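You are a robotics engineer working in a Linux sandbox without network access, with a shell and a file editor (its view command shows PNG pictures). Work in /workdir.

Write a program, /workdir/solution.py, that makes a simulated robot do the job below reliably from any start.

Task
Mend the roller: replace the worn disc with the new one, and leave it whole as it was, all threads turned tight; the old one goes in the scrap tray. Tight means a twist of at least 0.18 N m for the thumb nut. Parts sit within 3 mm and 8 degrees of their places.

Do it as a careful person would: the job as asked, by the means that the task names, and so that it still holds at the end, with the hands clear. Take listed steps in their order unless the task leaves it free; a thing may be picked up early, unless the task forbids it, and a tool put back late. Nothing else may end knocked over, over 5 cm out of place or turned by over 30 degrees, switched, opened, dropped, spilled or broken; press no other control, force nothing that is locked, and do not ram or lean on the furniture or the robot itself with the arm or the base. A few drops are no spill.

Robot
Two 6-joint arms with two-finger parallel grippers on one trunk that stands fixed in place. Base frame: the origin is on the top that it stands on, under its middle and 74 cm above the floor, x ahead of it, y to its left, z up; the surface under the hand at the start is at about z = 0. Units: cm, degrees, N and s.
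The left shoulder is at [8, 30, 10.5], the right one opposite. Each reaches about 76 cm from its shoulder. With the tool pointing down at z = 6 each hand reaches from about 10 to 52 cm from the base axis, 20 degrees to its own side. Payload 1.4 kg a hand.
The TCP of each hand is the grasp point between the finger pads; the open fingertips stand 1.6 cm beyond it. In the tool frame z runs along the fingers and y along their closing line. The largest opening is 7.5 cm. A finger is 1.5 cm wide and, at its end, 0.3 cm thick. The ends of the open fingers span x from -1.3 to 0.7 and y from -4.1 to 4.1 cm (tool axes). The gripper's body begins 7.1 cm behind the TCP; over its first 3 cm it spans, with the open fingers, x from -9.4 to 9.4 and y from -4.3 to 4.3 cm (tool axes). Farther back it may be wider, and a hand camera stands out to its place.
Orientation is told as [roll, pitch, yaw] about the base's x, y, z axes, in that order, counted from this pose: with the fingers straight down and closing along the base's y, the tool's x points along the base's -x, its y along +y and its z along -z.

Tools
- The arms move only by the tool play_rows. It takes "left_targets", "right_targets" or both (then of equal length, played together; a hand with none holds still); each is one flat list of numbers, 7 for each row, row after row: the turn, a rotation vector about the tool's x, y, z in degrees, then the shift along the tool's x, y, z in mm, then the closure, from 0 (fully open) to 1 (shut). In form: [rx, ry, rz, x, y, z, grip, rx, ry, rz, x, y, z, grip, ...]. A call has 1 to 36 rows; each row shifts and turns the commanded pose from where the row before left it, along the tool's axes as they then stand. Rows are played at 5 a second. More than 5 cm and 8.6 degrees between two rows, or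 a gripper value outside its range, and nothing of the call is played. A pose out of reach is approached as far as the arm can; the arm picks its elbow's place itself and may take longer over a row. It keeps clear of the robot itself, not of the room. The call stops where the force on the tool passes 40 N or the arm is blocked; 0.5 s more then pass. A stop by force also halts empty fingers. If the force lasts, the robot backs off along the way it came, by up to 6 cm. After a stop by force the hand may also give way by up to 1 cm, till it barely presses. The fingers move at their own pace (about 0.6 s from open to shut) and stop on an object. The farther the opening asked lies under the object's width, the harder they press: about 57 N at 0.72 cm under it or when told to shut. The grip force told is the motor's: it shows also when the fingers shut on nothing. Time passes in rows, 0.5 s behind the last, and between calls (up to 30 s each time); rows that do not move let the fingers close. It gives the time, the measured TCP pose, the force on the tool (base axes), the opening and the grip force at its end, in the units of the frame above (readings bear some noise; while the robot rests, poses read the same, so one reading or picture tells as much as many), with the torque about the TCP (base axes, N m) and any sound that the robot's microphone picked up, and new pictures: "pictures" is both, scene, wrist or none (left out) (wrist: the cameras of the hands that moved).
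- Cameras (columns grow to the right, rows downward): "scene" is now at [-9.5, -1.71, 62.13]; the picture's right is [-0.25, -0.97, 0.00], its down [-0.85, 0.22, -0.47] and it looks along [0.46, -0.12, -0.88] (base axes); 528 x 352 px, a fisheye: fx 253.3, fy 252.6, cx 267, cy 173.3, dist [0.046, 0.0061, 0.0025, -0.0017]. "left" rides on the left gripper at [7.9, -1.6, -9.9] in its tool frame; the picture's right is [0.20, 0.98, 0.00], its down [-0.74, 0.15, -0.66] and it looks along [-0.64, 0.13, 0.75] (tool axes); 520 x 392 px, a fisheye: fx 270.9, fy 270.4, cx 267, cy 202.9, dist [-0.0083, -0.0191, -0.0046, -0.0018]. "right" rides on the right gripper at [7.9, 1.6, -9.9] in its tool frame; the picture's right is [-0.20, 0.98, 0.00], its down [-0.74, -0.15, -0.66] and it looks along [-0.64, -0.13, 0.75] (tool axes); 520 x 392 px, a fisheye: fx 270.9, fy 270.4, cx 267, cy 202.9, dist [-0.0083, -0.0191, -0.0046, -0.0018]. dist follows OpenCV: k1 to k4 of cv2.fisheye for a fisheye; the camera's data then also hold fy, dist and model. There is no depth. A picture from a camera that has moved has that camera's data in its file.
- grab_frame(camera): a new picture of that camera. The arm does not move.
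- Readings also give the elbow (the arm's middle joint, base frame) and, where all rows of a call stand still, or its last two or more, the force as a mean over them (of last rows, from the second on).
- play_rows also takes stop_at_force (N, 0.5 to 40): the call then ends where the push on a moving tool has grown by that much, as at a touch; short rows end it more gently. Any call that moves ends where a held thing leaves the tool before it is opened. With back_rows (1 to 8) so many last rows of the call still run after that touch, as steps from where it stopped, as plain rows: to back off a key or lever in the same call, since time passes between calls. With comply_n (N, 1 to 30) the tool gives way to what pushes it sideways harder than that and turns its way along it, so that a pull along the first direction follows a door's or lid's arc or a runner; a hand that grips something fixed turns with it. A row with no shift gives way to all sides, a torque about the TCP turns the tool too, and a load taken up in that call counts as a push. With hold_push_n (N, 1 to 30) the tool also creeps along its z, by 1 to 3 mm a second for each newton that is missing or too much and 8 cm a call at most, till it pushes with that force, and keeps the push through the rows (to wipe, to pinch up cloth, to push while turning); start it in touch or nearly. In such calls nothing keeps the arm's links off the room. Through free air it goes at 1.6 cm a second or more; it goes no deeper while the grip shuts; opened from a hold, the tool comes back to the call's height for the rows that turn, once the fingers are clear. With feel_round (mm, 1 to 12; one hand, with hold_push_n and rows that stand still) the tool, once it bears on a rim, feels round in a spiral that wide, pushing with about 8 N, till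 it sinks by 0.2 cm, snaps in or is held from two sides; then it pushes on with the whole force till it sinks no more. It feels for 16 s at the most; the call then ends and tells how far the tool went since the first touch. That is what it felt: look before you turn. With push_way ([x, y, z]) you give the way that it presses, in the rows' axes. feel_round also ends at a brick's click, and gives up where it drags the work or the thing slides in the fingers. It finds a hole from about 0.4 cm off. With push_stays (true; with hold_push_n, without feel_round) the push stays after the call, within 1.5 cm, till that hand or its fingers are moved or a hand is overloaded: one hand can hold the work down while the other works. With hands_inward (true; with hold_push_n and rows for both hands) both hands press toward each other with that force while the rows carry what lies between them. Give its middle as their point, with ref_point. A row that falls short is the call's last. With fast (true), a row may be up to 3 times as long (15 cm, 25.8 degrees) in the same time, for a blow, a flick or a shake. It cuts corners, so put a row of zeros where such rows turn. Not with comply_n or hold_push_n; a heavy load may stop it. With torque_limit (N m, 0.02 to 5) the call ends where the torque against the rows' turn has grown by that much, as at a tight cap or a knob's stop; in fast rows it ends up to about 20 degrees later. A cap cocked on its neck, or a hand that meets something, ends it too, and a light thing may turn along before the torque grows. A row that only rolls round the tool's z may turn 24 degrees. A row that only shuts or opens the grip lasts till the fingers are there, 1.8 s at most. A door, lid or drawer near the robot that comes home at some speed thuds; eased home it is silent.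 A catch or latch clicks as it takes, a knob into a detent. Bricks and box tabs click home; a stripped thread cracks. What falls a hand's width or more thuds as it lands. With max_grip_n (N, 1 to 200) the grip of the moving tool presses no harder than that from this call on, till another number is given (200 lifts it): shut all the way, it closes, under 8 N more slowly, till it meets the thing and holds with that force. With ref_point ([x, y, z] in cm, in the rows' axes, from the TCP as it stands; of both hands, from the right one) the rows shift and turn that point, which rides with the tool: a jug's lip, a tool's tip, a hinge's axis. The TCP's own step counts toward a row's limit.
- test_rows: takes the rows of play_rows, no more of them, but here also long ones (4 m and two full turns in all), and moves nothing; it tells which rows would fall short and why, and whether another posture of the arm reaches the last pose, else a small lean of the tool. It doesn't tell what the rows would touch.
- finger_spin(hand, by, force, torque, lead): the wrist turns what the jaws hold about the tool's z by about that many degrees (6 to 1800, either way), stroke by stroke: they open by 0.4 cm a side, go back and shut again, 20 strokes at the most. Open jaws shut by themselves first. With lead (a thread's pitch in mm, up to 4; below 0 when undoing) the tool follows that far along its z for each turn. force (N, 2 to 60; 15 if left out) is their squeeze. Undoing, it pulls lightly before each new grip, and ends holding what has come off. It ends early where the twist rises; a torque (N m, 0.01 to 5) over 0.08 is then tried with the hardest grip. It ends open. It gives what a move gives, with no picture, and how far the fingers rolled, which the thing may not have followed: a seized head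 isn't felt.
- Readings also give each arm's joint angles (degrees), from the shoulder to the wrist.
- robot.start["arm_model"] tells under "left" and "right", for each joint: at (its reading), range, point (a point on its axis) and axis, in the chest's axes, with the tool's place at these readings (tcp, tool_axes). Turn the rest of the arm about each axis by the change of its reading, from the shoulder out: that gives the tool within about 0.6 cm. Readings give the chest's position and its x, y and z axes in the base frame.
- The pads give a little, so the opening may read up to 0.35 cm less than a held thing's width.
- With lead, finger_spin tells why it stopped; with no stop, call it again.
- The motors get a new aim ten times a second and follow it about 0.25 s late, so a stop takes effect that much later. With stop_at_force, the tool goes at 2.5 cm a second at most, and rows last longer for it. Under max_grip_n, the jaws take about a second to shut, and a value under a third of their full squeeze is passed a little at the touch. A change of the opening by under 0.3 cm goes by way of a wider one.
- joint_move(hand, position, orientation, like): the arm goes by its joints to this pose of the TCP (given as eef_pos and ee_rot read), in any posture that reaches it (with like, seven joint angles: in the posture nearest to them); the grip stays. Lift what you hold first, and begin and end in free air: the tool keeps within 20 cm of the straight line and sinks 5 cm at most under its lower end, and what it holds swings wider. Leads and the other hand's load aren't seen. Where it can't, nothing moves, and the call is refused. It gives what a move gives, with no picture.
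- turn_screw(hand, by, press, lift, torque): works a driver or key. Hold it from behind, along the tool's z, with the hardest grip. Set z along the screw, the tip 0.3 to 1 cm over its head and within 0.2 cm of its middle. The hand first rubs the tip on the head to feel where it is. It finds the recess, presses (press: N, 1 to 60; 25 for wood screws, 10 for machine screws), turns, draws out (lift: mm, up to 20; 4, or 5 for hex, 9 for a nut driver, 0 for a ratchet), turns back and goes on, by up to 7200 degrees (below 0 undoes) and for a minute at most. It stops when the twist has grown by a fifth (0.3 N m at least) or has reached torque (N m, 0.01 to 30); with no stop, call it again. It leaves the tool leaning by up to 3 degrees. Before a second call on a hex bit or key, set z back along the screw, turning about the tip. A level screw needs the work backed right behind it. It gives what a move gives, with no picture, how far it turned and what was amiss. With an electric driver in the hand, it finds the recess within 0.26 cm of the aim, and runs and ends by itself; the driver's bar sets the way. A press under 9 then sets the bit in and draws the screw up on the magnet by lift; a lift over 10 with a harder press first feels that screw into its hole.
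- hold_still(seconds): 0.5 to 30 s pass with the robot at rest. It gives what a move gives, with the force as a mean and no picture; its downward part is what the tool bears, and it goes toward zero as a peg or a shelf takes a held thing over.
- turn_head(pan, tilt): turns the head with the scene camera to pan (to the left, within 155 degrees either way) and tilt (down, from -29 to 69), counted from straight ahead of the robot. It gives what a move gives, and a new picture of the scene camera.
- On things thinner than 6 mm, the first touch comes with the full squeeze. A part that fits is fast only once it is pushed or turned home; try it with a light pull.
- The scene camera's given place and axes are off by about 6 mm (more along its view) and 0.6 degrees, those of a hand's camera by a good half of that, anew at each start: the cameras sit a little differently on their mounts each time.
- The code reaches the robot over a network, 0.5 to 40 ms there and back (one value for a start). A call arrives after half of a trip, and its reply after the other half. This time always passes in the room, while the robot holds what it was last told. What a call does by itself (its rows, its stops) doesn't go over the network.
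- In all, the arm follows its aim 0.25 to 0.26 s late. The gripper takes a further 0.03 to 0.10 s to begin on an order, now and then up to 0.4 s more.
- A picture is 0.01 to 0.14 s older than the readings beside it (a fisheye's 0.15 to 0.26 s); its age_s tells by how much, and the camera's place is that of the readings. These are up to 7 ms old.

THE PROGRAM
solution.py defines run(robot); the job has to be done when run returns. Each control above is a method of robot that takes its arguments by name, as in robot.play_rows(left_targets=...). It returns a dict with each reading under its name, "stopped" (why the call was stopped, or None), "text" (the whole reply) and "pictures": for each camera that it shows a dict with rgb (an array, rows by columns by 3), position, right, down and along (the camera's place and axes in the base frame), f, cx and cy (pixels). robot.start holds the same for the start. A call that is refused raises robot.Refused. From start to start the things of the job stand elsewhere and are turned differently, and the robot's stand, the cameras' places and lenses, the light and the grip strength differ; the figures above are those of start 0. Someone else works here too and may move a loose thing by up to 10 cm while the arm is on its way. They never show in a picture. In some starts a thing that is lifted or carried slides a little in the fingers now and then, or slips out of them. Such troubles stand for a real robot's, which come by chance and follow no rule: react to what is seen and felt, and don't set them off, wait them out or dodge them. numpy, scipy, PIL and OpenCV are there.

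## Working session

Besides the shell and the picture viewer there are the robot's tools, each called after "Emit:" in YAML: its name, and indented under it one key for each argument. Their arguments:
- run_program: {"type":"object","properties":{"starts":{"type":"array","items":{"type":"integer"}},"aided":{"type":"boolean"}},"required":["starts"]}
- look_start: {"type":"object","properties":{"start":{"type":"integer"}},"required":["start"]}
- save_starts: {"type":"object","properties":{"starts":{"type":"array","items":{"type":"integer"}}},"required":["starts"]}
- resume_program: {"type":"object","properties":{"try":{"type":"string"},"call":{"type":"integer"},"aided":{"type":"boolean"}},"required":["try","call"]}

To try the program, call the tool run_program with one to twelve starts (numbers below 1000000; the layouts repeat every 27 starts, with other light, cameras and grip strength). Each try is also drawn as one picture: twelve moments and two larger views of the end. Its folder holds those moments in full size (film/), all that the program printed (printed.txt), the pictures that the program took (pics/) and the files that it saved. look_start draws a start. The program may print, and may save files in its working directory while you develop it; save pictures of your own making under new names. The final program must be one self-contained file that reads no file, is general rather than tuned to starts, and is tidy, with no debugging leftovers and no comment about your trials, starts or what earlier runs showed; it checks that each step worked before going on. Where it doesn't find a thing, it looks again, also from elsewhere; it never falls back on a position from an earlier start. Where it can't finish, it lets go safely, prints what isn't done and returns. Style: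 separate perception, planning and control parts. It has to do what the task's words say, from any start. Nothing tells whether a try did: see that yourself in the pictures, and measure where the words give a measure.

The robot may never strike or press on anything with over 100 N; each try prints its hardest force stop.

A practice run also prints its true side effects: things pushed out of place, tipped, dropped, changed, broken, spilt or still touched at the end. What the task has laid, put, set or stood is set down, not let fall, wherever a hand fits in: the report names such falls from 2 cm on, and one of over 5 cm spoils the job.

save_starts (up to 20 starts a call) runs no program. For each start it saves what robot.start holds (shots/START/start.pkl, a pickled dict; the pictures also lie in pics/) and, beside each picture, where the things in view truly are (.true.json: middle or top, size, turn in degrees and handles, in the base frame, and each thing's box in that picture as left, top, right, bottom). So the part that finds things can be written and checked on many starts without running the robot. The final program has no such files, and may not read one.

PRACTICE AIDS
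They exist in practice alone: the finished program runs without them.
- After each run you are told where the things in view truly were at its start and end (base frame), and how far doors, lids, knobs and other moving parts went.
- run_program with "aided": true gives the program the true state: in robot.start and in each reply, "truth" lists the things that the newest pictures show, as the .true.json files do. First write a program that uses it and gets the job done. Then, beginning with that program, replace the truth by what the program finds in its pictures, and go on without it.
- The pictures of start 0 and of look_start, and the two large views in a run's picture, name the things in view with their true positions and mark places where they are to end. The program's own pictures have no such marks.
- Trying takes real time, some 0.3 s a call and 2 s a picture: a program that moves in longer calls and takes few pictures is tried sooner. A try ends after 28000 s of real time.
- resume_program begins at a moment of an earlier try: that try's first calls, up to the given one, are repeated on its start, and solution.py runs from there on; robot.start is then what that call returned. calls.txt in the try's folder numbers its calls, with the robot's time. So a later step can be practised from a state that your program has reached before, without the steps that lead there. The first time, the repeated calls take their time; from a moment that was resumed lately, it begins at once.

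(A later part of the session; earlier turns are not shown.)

```bash
cd /workdir; cat build.sh; wc -l src/*.py solution.py; cat src/f_job.py; cat src/x3.py
```

```text
#!/bin/bash
# build.sh MAIN [final | checkpoint files...]: dev build keeps #DEV lines and the recorder
cd /workdir/src
M=$1; shift
if [ "$1" = final ]; then cat a_geom.py b_shapes.py c_*.py d_plan.py e_arm.py $M | grep -v '#DEV' > ../solution.py
else cat a_geom.py b_shapes.py c_*.py d_plan.py e_arm.py $M z_dev.py > ../solution.py
  cd ..; python3 -c "import sys;print('_CK =',{f:open(f,'rb').read().hex() for f in sys.argv[1:]})" "$@" >> solution.py; fi
python3 -m py_compile /workdir/solution.py
   110 src/a_geom.py
    94 src/b_shapes.py
   216 src/c_percep.py
    92 src/c_scene.py
    71 src/c_things.py
   292 src/d_plan.py
   245 src/e_arm.py
   485 src/f_job.py
    29 src/x1.py
    45 src/x2.py
    14 src/x3.py
    58 src/z_dev.py
  1678 solution.py
  3429 total
# ======================================================================================
# The job
# ======================================================================================

PITCH = 0.125
THREAD_START = NUT_SEAT + 6 * PITCH  # where the loose nut rests on the stud
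HEX_SHOULDER = DISC_SEAT + 1.7       # where a disc rests that is not in line with the shaft
TIGHT = 0.36                         # N m; twice what is asked, as the reading is rough
HEAD_POSES = ((0, 60), (-25, 62), (25, 62))
ATTEMPTS = 6
# Offsets at which a part is tried on the stud; the camera is least sure along its view (x).
PROBES = [(x, y, 0) for x, y in ((0, 0), (0.15, 0), (-0.15, 0), (0, 0.15), (0, -0.15), (0.3, 0),
                                 (-0.3, 0))]


class Job:
    def __init__(self, robot):
        self.robot, self.bench = robot, Bench()
        self.arms = {side: Arm(robot, side) for side in ("left", "right")}
        self.working = None  # the one arm that is over the bench

    # ---- moving about

    def travel(self, arm, goal):
        if self.working is not arm:
            self.withdraw()
            self.working = arm
        arm.travel(goal, self.bench.obstacles(arm.model))

    def withdraw(self):
        if self.working:
            self.travel(self.working, self.working.model.rest_pose())
            self.working = None

    def nearest_arm(self, *points):
        return min(self.arms.values(),
                   key=lambda arm: length(np.array(points) - arm.kinematics.foot).max())

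    # ---- looking

    def cover_fixtures(self, picture, own_arm=None):
        """Blank out the robot, the roller and the leaflet, whose print shows the same parts."""
        strings, bench = [TRUNK_BALLS], self.bench
        for arm in self.arms.values():
            strings += arm.model.balls(arm.joints, arm.hand)[:1 if arm is own_arm else 3]
        picture.cover([(DARK, cylinder(radius, -radius, radius, 8) + centre)
                       for *centre, radius in np.vstack(strings)], 0)
        for frame, shape in ((bench.stand, bench.roller_shape()), (bench.leaflet, LEAFLET)):
            if frame is not None:
                picture.cover(placed(shape, frame), 2)
        if own_arm and own_arm.load:
            picture.cover(placed(vague(own_arm.load), own_arm.held), 4)
        return picture

    def head_pictures(self):
        self.withdraw()
        for pan, tilt in HEAD_POSES:
            reply = self.robot.turn_head(pan=pan, tilt=tilt)
            yield self.cover_fixtures(Picture(reply["pictures"]["scene"]))

    def look(self, arm, unsure=None):
        """A hand camera's picture, located against the stand where that is in view."""
        picture, bench = arm.look(), self.bench
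        shape = bench.roller_shape(but=unsure)
        if unsure:
            shape += [(UNSURE, cylinder(unsure.radius + 0.2, unsure.seat, STUD_TOP + 1.3))]
        if arm.load:
            shape += placed(vague(arm.load), inverse(bench.stand) @ arm.held)
        picture.located = arm.calibration.learn(picture, arm.reading, arm.joints, shape, bench.stand)
        _cam(bench, arm, picture)  #DEV
        return picture

    def look_at_table(self, arm):
        return self.cover_fixtures(self.look(arm), arm)

    def overviews(self):
        """Pictures of the table from ever other places."""
        yield from self.head_pictures()
        for arm in self.arms.values():
            for lookout in arm.model.lookout_poses():
                if arm.model.room([lookout], arm.hand, self.bench.obstacles(arm.model)) > 1.5:
                    self.travel(arm, lookout)
                    yield self.look_at_table(arm)

    def survey(self):
        """Draw the arms aside and find the things with the head's camera."""
        bench = self.bench
        for arm in self.arms.values():
            x, y, _ = arm.tool[:3, 3]
            arm.move(pose([min(x, arm.kinematics.foot[0] + 21), y, 14], TOOL_DOWN), step=3)
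            arm.travel(arm.model.rest_pose(), TRUNK_BALLS)
            bench.resting_arms[arm.side] = np.vstack(arm.model.balls(arm.joints, arm.hand))
        for picture in self.head_pictures():
            if bench.stand is None:
                bench.stand = find_stand(picture, bench.roller_shape())
            if bench.leaflet is None:
                bench.leaflet = find_leaflet(self.cover_fixtures(picture))
            bench.tray = find_tray(self.cover_fixtures(picture))
            if bench.stand is not None and bench.tray is not None:
                bench.clutter = clutter_view(picture)
                self.note_place(NEW_DISC, find_part(picture, NEW_DISC, True))
                return
        raise Trouble("the roller or the scrap tray was not found")

    def calibrate(self):
        first_needed = self.nearest_arm(self.bench.on_axis())
        for arm in sorted(self.arms.values(), key=lambda arm: arm is first_needed):
            for lookout in arm.model.lookout_poses():
                self.travel(arm, pose([*lookout[:2, 3], 14], euler(0, 0, arm.model.facing(lookout[:3, 3])) @ TOOL_DOWN))
                if arm.find_own_camera():
                    break
            view = self.bench.side_view(arm.model)
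            for lift in (0, 2, 4):
                self.travel(arm, shifted(view, lift * UP))
                if self.look(arm).located:
                    break
            else:
                raise Trouble(f"the {arm.side} hand's camera does not make out the roller")
            for swing in (35, -35, 0):
                self.travel(arm, self.bench.top_view(arm.model, swing))
                self.look(arm)

    def note_place(self, part, frame):
        self.bench.lying.pop(part, None)
        if frame is not None:
            self.bench.lying[part] = frame
        return frame is not None

    def search(self, part):
        for picture in self.overviews():
            if self.note_place(part, find_part(picture, part, True)):
                return
        raise Trouble(f"the {part.name} was not found")

    def sight(self, arm, part):
        """Look for a lying part with the hand camera; how far it is from where it was thought."""
        picture, expected = self.look_at_table(arm), self.bench.lying[part]
        frame = None if part is WORN_DISC else fit_part(picture, part, expected, (0.4, 0.4, 0.5))
        if frame is None:
            frame = find_part(picture, part, length(TABLE - expected[:3, 3]) < 12)
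        return length(frame[:2, 3] - expected[:2, 3]) if self.note_place(part, frame) else np.inf

    def sight_on_shaft(self, arm, part):
        """Note whether a part is on the shaft and how high; True if it is on its seat."""
        bench = self.bench
        bench.mounted.pop(part, None)
        picture = self.look(arm, unsure=part)
        perch = {NUT: [THREAD_START], NEW_DISC: [HEX_SHOULDER]}.get(part, [])
        for height in [part.seat] + perch:
            frame = fit_part(picture, part, bench.on_shaft(height), (0.03, 0.4, 0.5),
                             placed(bench.roller_shape(), bench.stand))
            if frame is not None and length(frame[:2, 3] - bench.stand[:2, 3]) < 0.4:
                seated = abs(frame[2, 3] - part.seat) < 0.25
                bench.mounted[part] = part.seat if seated else frame[2, 3]
                return seated
        return False

    def sight_load(self, arm):
        """Measure how the held part sits in the fingers; False if it is not made out."""
        picture, roller = self.look(arm), placed(self.bench.roller_shape(), self.bench.stand)
        frame = fit_part(picture, arm.load, arm.held, (0.1, 0.1, 0.5), roller)
        if frame is None or length(frame[:3, 3] - arm.held[:3, 3]) > 0.3:
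            frame = fit_part(picture, arm.load, arm.held, (0.5, 0.5, 6), roller)
        if frame is not None:
            arm.in_hand = inverse(arm.tool) @ frame
        note('held', _pp(arm.held), 'off axis', transform(inverse(self.bench.stand), arm.held[:3, 3]))  #DEV
        return frame is not None

    # ---- taking hold

    def take(self, part):
        """Get a part into a hand from wherever it is; the arm that then holds it."""
        bench = self.bench
        if self.working and self.working.load is part:
            return self.working
        if part not in bench.mounted:
            return self.pick_up(part)
        also = [bench.tray[:3, 3]] if part is WORN_DISC else []
        arm = self.nearest_arm(bench.on_axis(), *also)
        self.unscrew(arm) if part is NUT else self.pull_off(arm, part)
        return arm

    def pick_up(self, part):
        bench = self.bench
        for _ in range(ATTEMPTS):
            if part not in bench.lying:
                self.search(part)
            model, *way = bench.plan_pick([arm.model for arm in self.arms.values()], part)
            arm = self.arms[model.side]
            arm.set_opening(part.opening)
            if self.close_in(arm, part, way) and arm.grasp(part, bench.lying[part]):
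                del bench.lying[part]
                arm.rise(HOVER)
                return arm
            arm.set_opening(part.opening)
            arm.rise(max(0, HOVER + 2 - arm.tool[2, 3]))
        raise Trouble(f"the {part.name} could not be picked up")

    def close_in(self, arm, part, way):
        """Bring the fingers round a lying part, looking on the way; False if it was moved."""
        def grip(lift):
            return shifted(self.bench.grip_on(part, self.bench.lying[part], *way), lift * UP)

        self.travel(arm, grip(HOVER))
        for lift, leeway in ((part.height + 1, 2.0), (0.3, 0.8)):
            if self.sight(arm, part) > leeway:
                return False
            arm.move(grip(lift + 2), grip(lift), step=1.5)
        if self.sight(arm, part) > 0.8:
            return False
        arm.settle(grip(0))
        return True

    def reach_over_shaft(self, arm, part, grip):
        arm.set_opening(part.opening)
        above = STUD_TOP + 1.5 - self.bench.mounted[part]
        self.travel(arm, shifted(grip, above * UP))
        self.look(arm)
        arm.move(shifted(grip, 0.2 * UP), step=1)

    def pull_off(self, arm, part):
        bench = self.bench
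        frame = bench.on_shaft(bench.mounted[part])
        grip = bench.grip_on(part, frame, arm.model.facing(bench.on_axis()),
                             bench.lean_at_roller(arm.model, part))
        self.reach_over_shaft(arm, part, grip)
        arm.settle(grip)
        del bench.mounted[part]
        if not arm.grasp(part, frame):
            raise Slip(f"the fingers did not find the {part.name} on the shaft")
        arm.move(shifted(grip, (STUD_TOP + 1.5 - frame[2, 3]) * UP), step=0.5)

    # ---- putting down

    def stand_on(self, arm, spot, yaw):
        """Lower the held part until it stands, and let go."""
        part = arm.load
        goal = carrying(arm.in_hand, spot, yaw)
        arm.move(shifted(goal, 4 * UP), shifted(goal, 0.6 * UP), step=1.5)
        if not arm.sink(shifted(goal, -1.5 * UP), 0.3, steer=False):
            raise Trouble(f"nothing bears the {part.name} where it was to be set down")
        self.note_place(part, upright(arm.held[:, 3], spot[2], bearing(arm.held[:, 0])))
        arm.release()
        arm.rise(HOVER)

    def park(self, arm):
        bench = self.bench
        for _ in range(ATTEMPTS):
            way = bench.plan_parking(arm.model, arm.load, arm.in_hand)
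            if way is None:
                break
            self.travel(arm, shifted(carrying(arm.in_hand, *way), HOVER * UP))
            near = length(TABLE - way[0]) < arm.load.radius + 2
            in_the_way = clutter_view(self.look_at_table(arm)) & near
            note('clutter', in_the_way.sum())  #DEV
            if in_the_way.sum() * CELL ** 2 < 1:
                return self.stand_on(arm, *way)
            bench.clutter |= in_the_way
        raise Trouble(f"there is no room to put down the {arm.load.name}")

    def put_in_tray(self, arm):
        bench = self.bench
        for _ in range(ATTEMPTS):
            way = bench.plan_scrapping(arm.model, arm.in_hand)
            if way is None:
                return self.park(arm)
            self.travel(arm, shifted(carrying(arm.in_hand, *way), HOVER * UP))
            expected, tray = bench.tray, fit_tray(self.look_at_table(arm), bench.tray)
            if tray is None:
                tray = next((found for found in map(find_tray, self.overviews())
                             if found is not None), None)
            if tray is None:
                break
            bench.tray = tray
            if self.working is arm and length(twist_between(expected, tray) * [1, 1, 0, 0, 0, 7]) < 2:
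                return self.stand_on(arm, tray[:3, 3] + TRAY_FLOOR * UP, way[1])
        raise Trouble("the scrap tray was not found again")

    def put_on(self, arm):
        """Slide the held part down the shaft; False if it first needs a better grip."""
        bench, part = self.bench, arm.load
        facing = arm.model.facing(bench.on_axis())

        def at(height, aside=(0, 0, 0), twist=0.0):
            point = bench.on_axis(height) + turn(UP * facing * DEG) @ aside
            frame = carrying(arm.in_hand, point, facing) @ arm.in_hand
            if part is NEW_DISC:
                twist -= wrap(bearing(frame[:, 0]) - bearing(bench.stand[:, 0]) + keyed, 60) - keyed
            return carrying(arm.in_hand, point, facing + twist)

        def in_reach():
            return arm.model.solve(at(STUD_TOP + 1))[1] > 1

        keyed = 0
        keyed = wrap(bearing(at(0)[:, 1]) - 90 - facing)
        if not in_reach():
            return False
        self.travel(arm, at(STUD_TOP + 1.5))
        for aside in PROBES:
            arm.move(at(STUD_TOP + 1.2))
            if not self.sight_load(arm) or not in_reach():
                return False
            arm.move(at(STUD_TOP + 0.7, aside))
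            arm.sink(at(STUD_TOP - 0.4, aside), 0.15, steer=True)
            note('probe', aside, arm.held[2, 3])  #DEV
            if arm.held[2, 3] < STUD_TOP - 0.3:
                break
        else:
            arm.move(at(STUD_TOP + 1.5))
            return False
        seat = THREAD_START if part is NUT else part.seat
        for twist in (6, 12, 35, 0):
            arm.sink(at(seat - 0.5), 0.3, steer=False)
            if arm.held[2, 3] < seat + 0.4:
                break
            pressing = arm.held[2, 3] - 0.4
            arm.move(*[at(pressing, twist=angle) for angle in (twist, -twist, 0)], turn_step=2,
                     torque_limit=0.25)
        return True

    # ---- the nut

    def nut_grip(self, arm):
        """How the nut sits in the fingers when they take it on the stud."""
        lean = self.bench.lean_at_roller(arm.model, NUT)
        return inverse(hand_pose(NUT.tip_height * UP, 0, lean))

    def swing(self, arm, heights, angles, **options):
        """Turn the hand about the shaft, with the nut's place in it at the given heights."""
        facing = arm.model.facing(self.bench.on_axis())
        count = int(abs(angles[1] - angles[0]) / options.get("turn_step", 8) / 0.9) + 2
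        return arm.move(*[carrying(arm.in_hand, self.bench.on_axis(height), facing + angle)
                          for height, angle in zip(np.linspace(*heights, count),
                                                   np.linspace(*angles, count))][1:], **options)

    def regrip_nut(self, arm, height, angle, grip_force, look=False):
        """Open, swing to angle and shut the fingers on the nut again."""
        facing = arm.model.facing(self.bench.on_axis())
        now = wrap(bearing(arm.tool[:, 1]) - 90 - facing)
        self.swing(arm, (height, height), (now, angle), fast=True, turn_step=24)
        if look:
            self.look(arm, unsure=NUT)
            arm.settle(carrying(arm.in_hand, self.bench.on_axis(height), facing + angle))
        arm.set_opening(0, max_grip_n=grip_force)
        if abs(arm.opening - 2 * NUT.radius) > 0.5:
            raise Slip("the fingers did not find the thumb nut on the stud")

    def let_go_of_nut(self, arm, height):
        facing = arm.model.facing(self.bench.on_axis())
        goal = carrying(arm.in_hand, self.bench.on_axis(height), bearing(arm.tool[:, 1]) - 90)
        arm.load = None
        arm.play([arm.as_read(goal)] * 2, [1.0, arm.closure_for(NUT.opening)], max_grip_n=200)

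    def unscrew(self, arm):
        """Undo the nut stroke by stroke, pulling lightly, until it comes away."""
        bench, half = self.bench, STROKE / 2
        height, arm.in_hand = bench.mounted[NUT], self.nut_grip(arm)
        self.reach_over_shaft(arm, NUT, carrying(arm.in_hand, bench.on_axis(height),
                                                 arm.model.facing(bench.on_axis())))
        del bench.mounted[NUT]
        for stroke in range(30):
            self.regrip_nut(arm, height, -half, 200, look=stroke % 8 == 0)
            before = arm.tool
            pace = {"fast": True, "turn_step": 18} if stroke else {}
            self.swing(arm, (height, height + 0.8), (-half, half), **pace)
            note('rise', stroke, arm.tool[2, 3] - before[2, 3])  #DEV
            if arm.tool[2, 3] - before[2, 3] > 0.2:
                self.swing(arm, (height + 0.8, height + 1.4), (half, half - 4))
            if arm.tool[2, 3] - before[2, 3] > 0.6:
                arm.load, arm.in_hand = NUT, inverse(before) @ bench.on_shaft(height)
                self.swing(arm, (height + 1.4, STUD_TOP + 1.5), (half, 0))
                return
            height = min(height + PITCH * STROKE / 360, THREAD_START + 0.2)
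            self.let_go_of_nut(arm, height)
        raise Trouble("the thumb nut does not come off")

    def screw_down(self, arm):
        """Run the nut down with a light grip until it resists, then tighten it."""
        half, height = STROKE / 2, THREAD_START
        self.swing(arm, (height - 0.2,) * 2, (0, half))
        for stroke in range(26):
            pace = {"fast": True, "turn_step": 18} if stroke > 1 else {}
            ran = self.swing(arm, (height - 0.3,) * 2, (half, -half), torque_limit=0.2, **pace)
            turned_by = half - wrap(bearing(arm.tool[:, 1]) - 90
                                    - arm.model.facing(self.bench.on_axis()))
            note('stroke', stroke, ran, turned_by, height, _pp(arm.held))  #DEV
            height = max(height - PITCH * turned_by / 360, NUT.seat)
            self.let_go_of_nut(arm, height)
            if stroke == 0:
                arm.in_hand = self.nut_grip(arm)
            if not ran and self.tighten(arm, height):
                return True
            self.regrip_nut(arm, height, half, 12, look=stroke % 8 == 0 or stroke < 4)
        self.let_go_of_nut(arm, height)
        return False

    def tighten(self, arm, height):
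        """Turn on in small steps with a firm grip; True once the nut takes the full torque."""
        self.regrip_nut(arm, height, 30, 200, look=True)
        tight = 0
        for angle in np.arange(30, -30, -1.5):
            self.swing(arm, (height, height), (angle, angle - 1.5), rest=2)
            note('tighten', angle, arm.torque[2], _tp(arm.tool))  #DEV
            if arm.torque[2] > TIGHT + 0.05:
                tight = True
                break
        self.let_go_of_nut(arm, height)
        return tight

    # ---- the steps

    def persist(self, part, attempt):
        """Repeat an attempt on a part until it has worked, finding the part again after a slip."""
        for _ in range(ATTEMPTS):
            try:
                if attempt(part):
                    return
            except Slip as slip:
                print(slip)
                arm = self.working
                arm.set_opening(part.opening)
                self.travel(arm, self.bench.top_view(arm.model))
                self.sight_on_shaft(arm, part)
        raise Trouble(f"the {part.name} did not get to its place")

    def set_aside(self, part):
        if part in self.bench.mounted:
            self.park(self.take(part))
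        else:
            self.search(part)
        return True

    def scrap(self, part):
        arm = self.take(part)
        self.put_in_tray(arm)
        return self.sight(arm, part) < 3 and self.bench.in_tray(self.bench.lying[part][:3, 3])

    def mount(self, part):
        if part is not NUT and self.bench.mounted.get(part) == part.seat:
            return True
        arm = self.take(part)
        if not self.put_on(arm):
            self.park(arm)
            return False
        fast = self.screw_down(arm) if part is NUT else arm.release() is None
        arm.rise(STUD_TOP + 3.5 - arm.tool[2, 3])
        return self.sight_on_shaft(arm, part) and fast

    def steps(self):
        return [("find the things", self.survey), ("calibrate the arms", self.calibrate)] + [
            (f"{words} the {part.name}", partial(self.persist, part, attempt))
            for words, part, attempt in (
                ("take off", NUT, self.set_aside), ("take off", FLANGE, self.set_aside),
                ("scrap", WORN_DISC, self.scrap), ("fit", NEW_DISC, self.mount),
                ("fit", FLANGE, self.mount), ("fit and tighten", NUT, self.mount))
        ] + [("move the hands clear", self.withdraw)]

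    def give_up(self):
        """Put down what is held, open the fingers and move the hands clear."""
        for arm in self.arms.values():
            with suppress(Trouble, self.robot.Refused):
                if arm.load:
                    self.park(arm)
                if arm is self.working:
                    arm.set_opening(arm.FULL_OPENING)
                    arm.rise(3)
                    self.withdraw()


def run(robot):
    job = Job(robot) if robot.start['time'] == 0 else None  #DEV
    job, first = (job, 0) if job else restore(robot)  #DEV
    steps = job.steps()
    for index, (_, step) in enumerate(steps):
        if index < first: continue  #DEV
        try:
            step()
            checkpoint(job, index + 1)  #DEV
        except (Trouble, robot.Refused) as trouble:
            note('TROUBLE', _tb.format_exc())  #DEV
            job.give_up()
            print(f"Stopped: {trouble}. Not done:", "; ".join(name for name, _ in steps[index:]))
            return
    print("The roller is mended, its nut is tight, and the worn disc is in the scrap tray.")
    return job  #DEV


_job = run
def run(robot):
    J=_job(robot)
    if J is None: return
    b=J.bench;A=J.nearest_arm(b.on_axis());A.in_hand=J.nut_grip(A);h=NUT.seat
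    note('OVERTIGHTEN')
    J.reach_over_shaft(A,NUT,carrying(A.in_hand,b.on_axis(h),A.model.facing(b.on_axis())))
    J.regrip_nut(A,h,50,200,True)
    for k,a in enumerate(range(50,-30,-4)):
        J.swing(A,(h,h),(a,a-4),rest=2)
        if k%4==0: J.look(A,NUT)
    J.look(A,NUT);J.let_go_of_nut(A,h)
```

```bash
cd /workdir; cat src/e_arm.py; cat src/z_dev.py
```

```text
# ======================================================================================
# Control
# ======================================================================================

class Trouble(Exception):
    """A step that could not be done."""


class Slip(Trouble):
    """A part has left the fingers."""


class Calibration:
    """Kalman filter for how far an arm and its camera truly are from their readings."""

    FOOT, OFFSET, PLAY, SAG, MOUNT = (slice(0, 3), slice(3, 9), slice(9, 15), slice(15, 18),
                                      slice(18, 24))
    SLACK = np.array([0.17, 0.08, 0.05, 0.05, 0.08, 0.08])  # degrees of play in each joint

    def __init__(self, kinematics, mount):
        self.kinematics, self.nominal_mount = kinematics, mount
        self.state = np.zeros(24)
        self.state[self.SAG] = 0.02
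        self.covariance = np.diag(np.square(np.r_[
            1.2, 1.2, 0.1, 2.0, [1.3] * 5, self.SLACK, 0.01, 0.015, 0.025,
            [0.06] * 3, [0.25 * DEG] * 3]))

    def mount(self, state=None):
        """The camera in the tool frame. Seen fingertips leave it free to turn about them."""
        twist = (self.state if state is None else state)[self.MOUNT]
        return pose(twist[:3], turn(twist[3:])) @ self.nominal_mount

    def model(self, joints, state=None):
        """The arm's true kinematics near a posture."""
        state = self.state if state is None else state
        _, axes, points = self.kinematics.forward(joints)
        levers = (np.cross(points[5] - points, -UP) * axes).sum(1)
        model = copy(self.kinematics)
        model.rest = model.rest - state[self.OFFSET] - state[self.PLAY]
        model.rest[1:4] -= state[self.SAG] * levers[1:4]
        model.points = model.points + state[self.FOOT]
        model.tool = shifted(model.tool, state[self.FOOT])
        return model

    def error(self, joints, state=None):
        """The motion that takes the tool from where it is read to where it is."""
        read, true = (model.forward(joints)[0]
                      for model in (self.kinematics, self.model(joints, state)))
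        return true @ inverse(read)

    def travelled(self, degrees):
        """Joints that have moved lie anew within their play."""
        kept = np.ones(len(self.state))
        kept[self.PLAY] = np.exp(-np.abs(degrees) - 0.05)
        self.state *= kept
        self.covariance *= np.outer(kept, kept)
        self.covariance[self.PLAY, self.PLAY] += np.diag(
            self.SLACK ** 2 * (1 - kept[self.PLAY] ** 2))

    def camera(self, reading, joints, state=None):
        return self.error(joints, state) @ reading @ self.mount(state)

    def landmark_slopes(self, reading, joints, landmark):
        """How a landmark would seem to move for a change of each state variable."""
        camera = self.camera(reading, joints)
        seeming = [camera @ inverse(self.camera(reading, joints, self.state + step)) @ landmark
                   for step in 1e-4 * np.eye(len(self.state))]
        return np.array([twist_between(landmark, frame) for frame in seeming]).T / 1e-4

    def learn(self, picture, reading, joints, shape, landmark):
        """Locate a hand camera's picture against a landmark; False if that is not seen well."""
        slopes = self.landmark_slopes(reading, joints, landmark)
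        expected = slopes @ self.covariance @ slopes.T + spread(0.02, 0.02, 0.1, 0.1)
        fit = fit_shape([picture], shape, landmark, expected, (6, 4, 3, 2, 2))
        if fit.share < 0.6:
            start = slide_onto_colours(picture, shape, landmark, 70)
            again = fit_shape([picture], shape, landmark, expected, (14, 10, 8, 5, 3, 2, 2),
                              start=start)
            fit = max(fit, again, key=lambda candidate: candidate.matched)
        note('register', fit.matched, fit.share, twist_between(landmark, fit.frame) / [1, 1, 1, DEG, DEG, DEG])  #DEV
        if fit.share < 0.5 or fit.matched < 60:
            return False
        gain = self.covariance @ slopes.T @ np.linalg.inv(expected)
        self.state += gain @ twist_between(landmark, fit.frame)
        self.covariance -= gain @ (expected - fit.covariance) @ gain.T
        picture.camera = landmark @ inverse(fit.frame) @ picture.camera
        return True


class Arm:
    """One arm, moved in true (calibrated) poses."""

    FULL_OPENING = 7.5
    MAX_ROWS = 36

    def __init__(self, robot, side):
        self.robot, self.side = robot, side
        self.kinematics = Kinematics(robot.start, side)
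        self.joints, self.closure, self.load = self.kinematics.rest, 0.0, None
        camera = Picture(robot.start["pictures"][side]).camera
        self.calibration = Calibration(self.kinematics, inverse(self.kinematics.tool) @ camera)
        self._take(robot.start)
        self.command = self.reading

    def _take(self, reply):
        side = self.side
        self.reply = reply
        self.reading = pose(reply[side + "_eef_pos"], euler(*reply[side + "_ee_rot"]) @ TOOL_DOWN)
        joints = np.array(reply[side + "_joint angles"])[self.kinematics.used]
        self.calibration.travelled(joints - self.joints)
        self.joints, self.opening = joints, reply[side + "_width"]
        self.force = np.array(reply.get(side + "_mean force") or reply[side + "_ft_force"])
        self.torque = np.array(reply[side + "_wrist_torque"])

    @property
    def tool(self):
        return self.calibration.error(self.joints) @ self.reading

    @property
    def model(self):
        return self.calibration.model(self.joints)

    @property
    def hand(self):
        load = [moved(self.in_hand, part_balls(self.load))] if self.load else []
        return np.vstack([hand_balls(self.opening)] + load)

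    def as_read(self, goal):
        """What the motors read when the tool truly is at goal."""
        return inverse(self.calibration.error(self.model.solve(goal)[0])) @ goal

    def play(self, commands, closures=None, **options):
        """Play one row for each commanded pose; False if the robot stopped early."""
        closures = [self.closure] * len(commands) if closures is None else closures
        for first in range(0, len(commands), self.MAX_ROWS):
            rows = []
            for command, closure in list(zip(commands, closures))[first:first + self.MAX_ROWS]:
                step = inverse(self.command) @ command
                rows += [*(turn_of(step[:3, :3]) / DEG), *(10 * step[:3, 3]), closure]
                self.command, self.closure = command, closure
            targets = {self.side + "_targets": [float(value) for value in rows]}
            self._take(self.robot.play_rows(**targets, **options))
            stopped = self.reply["stopped"] or "out of reach" in self.reply["text"]
            if stopped:
                self.command = self.reading
            if self.load and self.opening < 0.5:
                part, self.load = self.load, None
                raise Slip(f"the {part.name} slipped out of the fingers")
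            if stopped:
                return False
        return True

    def move(self, *goals, step=4.5, turn_step=8.4, rest=0, **options):
        """Move through the goals in straight lines, by step cm a row."""
        commands = [self.command]
        for goal in goals:
            commands += between(commands[-1], self.as_read(goal), step, turn_step)
        return self.play(commands[1:] + commands[-1:] * rest, **options)

    def travel(self, goal, obstacles):
        if not self.move(*self.model.route(self.tool, goal, self.hand, obstacles)):
            raise Trouble(f"the {self.side} arm was held up on its way")
        self.command = twisted(self.command, twist_between(self.command, self.reading) / 2)

    def settle(self, goal, within=0.1, tries=3):
        """Work off what joint friction leaves between the tool and its goal."""
        for _ in range(tries):
            miss = twist_between(self.tool, goal)
            if length(miss[:3]) < within:
                break
            self.play([twisted(self.command, miss * [0.8, 0.8, 0.8, 0.5, 0.5, 0.5])])

    def sink(self, goal, step, steer):
        """Go down to goal in steps; True if something bears the tool before it is there."""
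        lag = 0.0
        while self.tool[2, 3] > goal[2, 3]:
            before = self.tool
            change = twist_between(before, goal) * [0.7, 0.7, 0, 0.3, 0.3, 0.3] * steer
            self.play([shifted(twisted(self.command, change), -step * UP)])
            sunk = before[2, 3] - self.tool[2, 3]
            lag = 0.0 if sunk > 0.6 * step else lag + step - sunk
            note('sink', twist_between(goal, self.tool)[:3], lag)  #DEV
            if lag > (0.3 if self.force[2] > 3 else 0.9):
                return True
        return False

    def grasp(self, part, frame):
        """Shut the fingers on a part with the given pose; False if they do not find it."""
        self.set_opening(0, max_grip_n=200)
        if abs(self.opening - 2 * part.radius + 0.15) > 0.45:
            return False
        self.load, self.in_hand = part, inverse(self.tool) @ frame
        self.in_hand[1, 3] = 0
        return True

    def release(self):
        """Take the push off the held part, then open the fingers a little."""
        self.load = None
        self.play([self.reading] * 3, [1.0, 1.0, self.closure_for(self.opening + 1.2)])

    def rise(self, height, step=1.5):
        self.move(shifted(self.tool, height * UP), step=step)

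    @property
    def held(self):
        """The pose of the held part."""
        return self.tool @ self.in_hand

    def holding_at(self, frame):
        """The tool pose that gives the held part a pose."""
        return frame @ inverse(self.in_hand)

    def closure_for(self, opening):
        return float(np.clip(1 - opening / self.FULL_OPENING, 0, 1))

    def set_opening(self, opening, **options):
        self.play([self.command], [self.closure_for(opening)], **options)

    def _snap(self):
        self.play([self.command], pictures="wrist")
        return Picture(self.reply["pictures"][self.side])

    def look(self):
        """A picture of the hand camera, with the gripper's own parts blanked out."""
        picture = self._snap()
        picture.camera = self.calibration.mount()
        picture.cover(finger_shape(self.opening) + [(DARK, box(1.9, 7, -7.5, -7.1))], 4)
        picture.camera = self.tool @ picture.camera
        return picture

    def find_own_camera(self):
        """Learn where the camera sits on the hand from how it sees the open fingers."""
        picture = self._snap()
        picture.camera = self.calibration.mount()
        picture.cover([(DARK, box(1.2, 8, -7.5, -5.6))], 0)
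        lever = np.eye(6)
        lever[:3, 3:] = np.cross(picture.camera[:3, 3], np.eye(3)).T
        fit = fit_shape([picture], finger_shape(self.opening), pose(),
                        lever @ spread(0.35, 0.35, 0.2, 0.2) @ lever.T, (30, 30, 20, 12, 8, 5, 3, 2, 2))
        note('fingers', self.side, fit.matched, fit.share, twist_between(pose(), fit.frame) / [1, 1, 1, DEG, DEG, DEG])  #DEV
        if fit.share > 0.6:
            self.calibration.nominal_mount = inverse(fit.frame) @ picture.camera
        return fit.share > 0.6




# ---- DEV
import pickle as _pk, traceback as _tb
np.set_printoptions(precision=2, suppress=True, linewidth=220)
_LOG = []
_NOTES = open('notes.txt', 'w')
def note(*a):
    print('[%d]' % (len(_LOG) - 1), *[('%.2f' % x if isinstance(x, (float, np.floating)) else x) for x in a], file=_NOTES, flush=True)
def _pp(T): return np.r_[T[:3, 3], Rotation.from_matrix(T[:3, :3]).as_euler('xyz', degrees=True)]
def _tp(T): return np.r_[T[:3, 3], Rotation.from_matrix(T[:3, :3] @ TOOL_DOWN).as_euler('xyz', degrees=True)]
class _Rec:
    def __init__(s, robot):
        s._r = robot; s.start = robot.start; s.Refused = robot.Refused; _LOG.append(('start', {}, robot.start)); s.last = {}
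    def __getattr__(s, name):
        def call(**kw):
            r = getattr(s._r, name)(**kw); _LOG.append((name, kw, r))
            side = kw.get('hand') or ('left' if 'left_targets' in kw else 'right' if 'right_targets' in kw else None)
            extra = [l[:300] for l in r['text'].split('\n') if not l.startswith(('time', 'left_', 'right_', 'chest', 'head', 'truth', 'left joints allow', 'right joints allow', 'taken'))]
            if side and side + '_eef_pos' in r:
                note('  .', name[:6], side[0], 't%.0f' % r['time'], r[side + '_eef_pos'], r[side + '_ee_rot'], 'F', r.get(side + '_mean force') or r[side + '_ft_force'], 'T', r[side + '_wrist_torque'], 'w', r[side + '_width'], r[side + '_grasp_force'], *extra)
            elif name != 'test_rows': note('  .', name, *extra)
            if r.get('pictures'):
                for t in r.get('truth') or []:
                    if 'centre' not in t or t['name'] == 'nylon spacer' or (t['name'] == 'disc' and t['centre'][2] in (6.0, 8.8) and t['yaw'] == -90): continue
                    v = (t['centre'], t['yaw'], t['tilt'])
                    if s.last.get(t['name']) != v: note('     TRUTH', t['name'], *v); s.last[t['name']] = v
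            return r
        return call
import io as _io
_BASE = [0]
def _key(r): return (r['time'], r.get('left_eef_pos'), r.get('right_eef_pos'))
class _P(_pk.Pickler):
    def persistent_id(s, o):
        if isinstance(o, _Rec): return 'robot'
        if isinstance(o, Part): return [k for k, v in globals().items() if v is o][0]
        if isinstance(o, type) and globals().get(o.__name__) is o: return o.__name__
def checkpoint(job, index):
    b = _io.BytesIO(); _P(b).dump(job)
    n = max(i for i, l in enumerate(_LOG) if 'time' in l[2])
    if n: _pk.dump((_key(_LOG[n][2]), _BASE[0] + n, index, b.getvalue()), open('ck_%d_call%d.pkl' % (index, _BASE[0] + n), 'wb'))
    note('CHECKPOINT', index, 'call', _BASE[0] + n)
def restore(robot):
    for f, blob in _CK.items():
        key, n, index, data = _pk.loads(bytes.fromhex(blob))
        if np.abs(np.hstack(key) - np.hstack(_key(robot.start))).max() < 0.3:
            class U(_pk.Unpickler):
                def persistent_load(s, i): return robot if i == 'robot' else globals()[i]
            _BASE[0] = n; note('RESTORED', f)
            return U(_io.BytesIO(data)).load(), index
    raise RuntimeError('no checkpoint %s' % (_key(robot.start),))
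_CAMS = {}
def _cam(J, arm, p): _CAMS[len(_LOG) - 1] = dict(side=arm.side, camera=p.camera, tool=arm.tool, mount=arm.calibration.mount(), opening=arm.opening, load=arm.load and arm.load.name, held=arm.held if arm.load else None, stand=J.stand, located=p.located, mounted=[q.name for q in J.mounted])
_run = run
def run(robot):
    try: _run(_Rec(robot))
    except Exception: note(_tb.format_exc()); print(_tb.format_exc()[-600:])
    finally: _pk.dump(_LOG, open('log.pkl', 'wb')); _pk.dump(_CAMS, open('cams.pkl', 'wb'))
```

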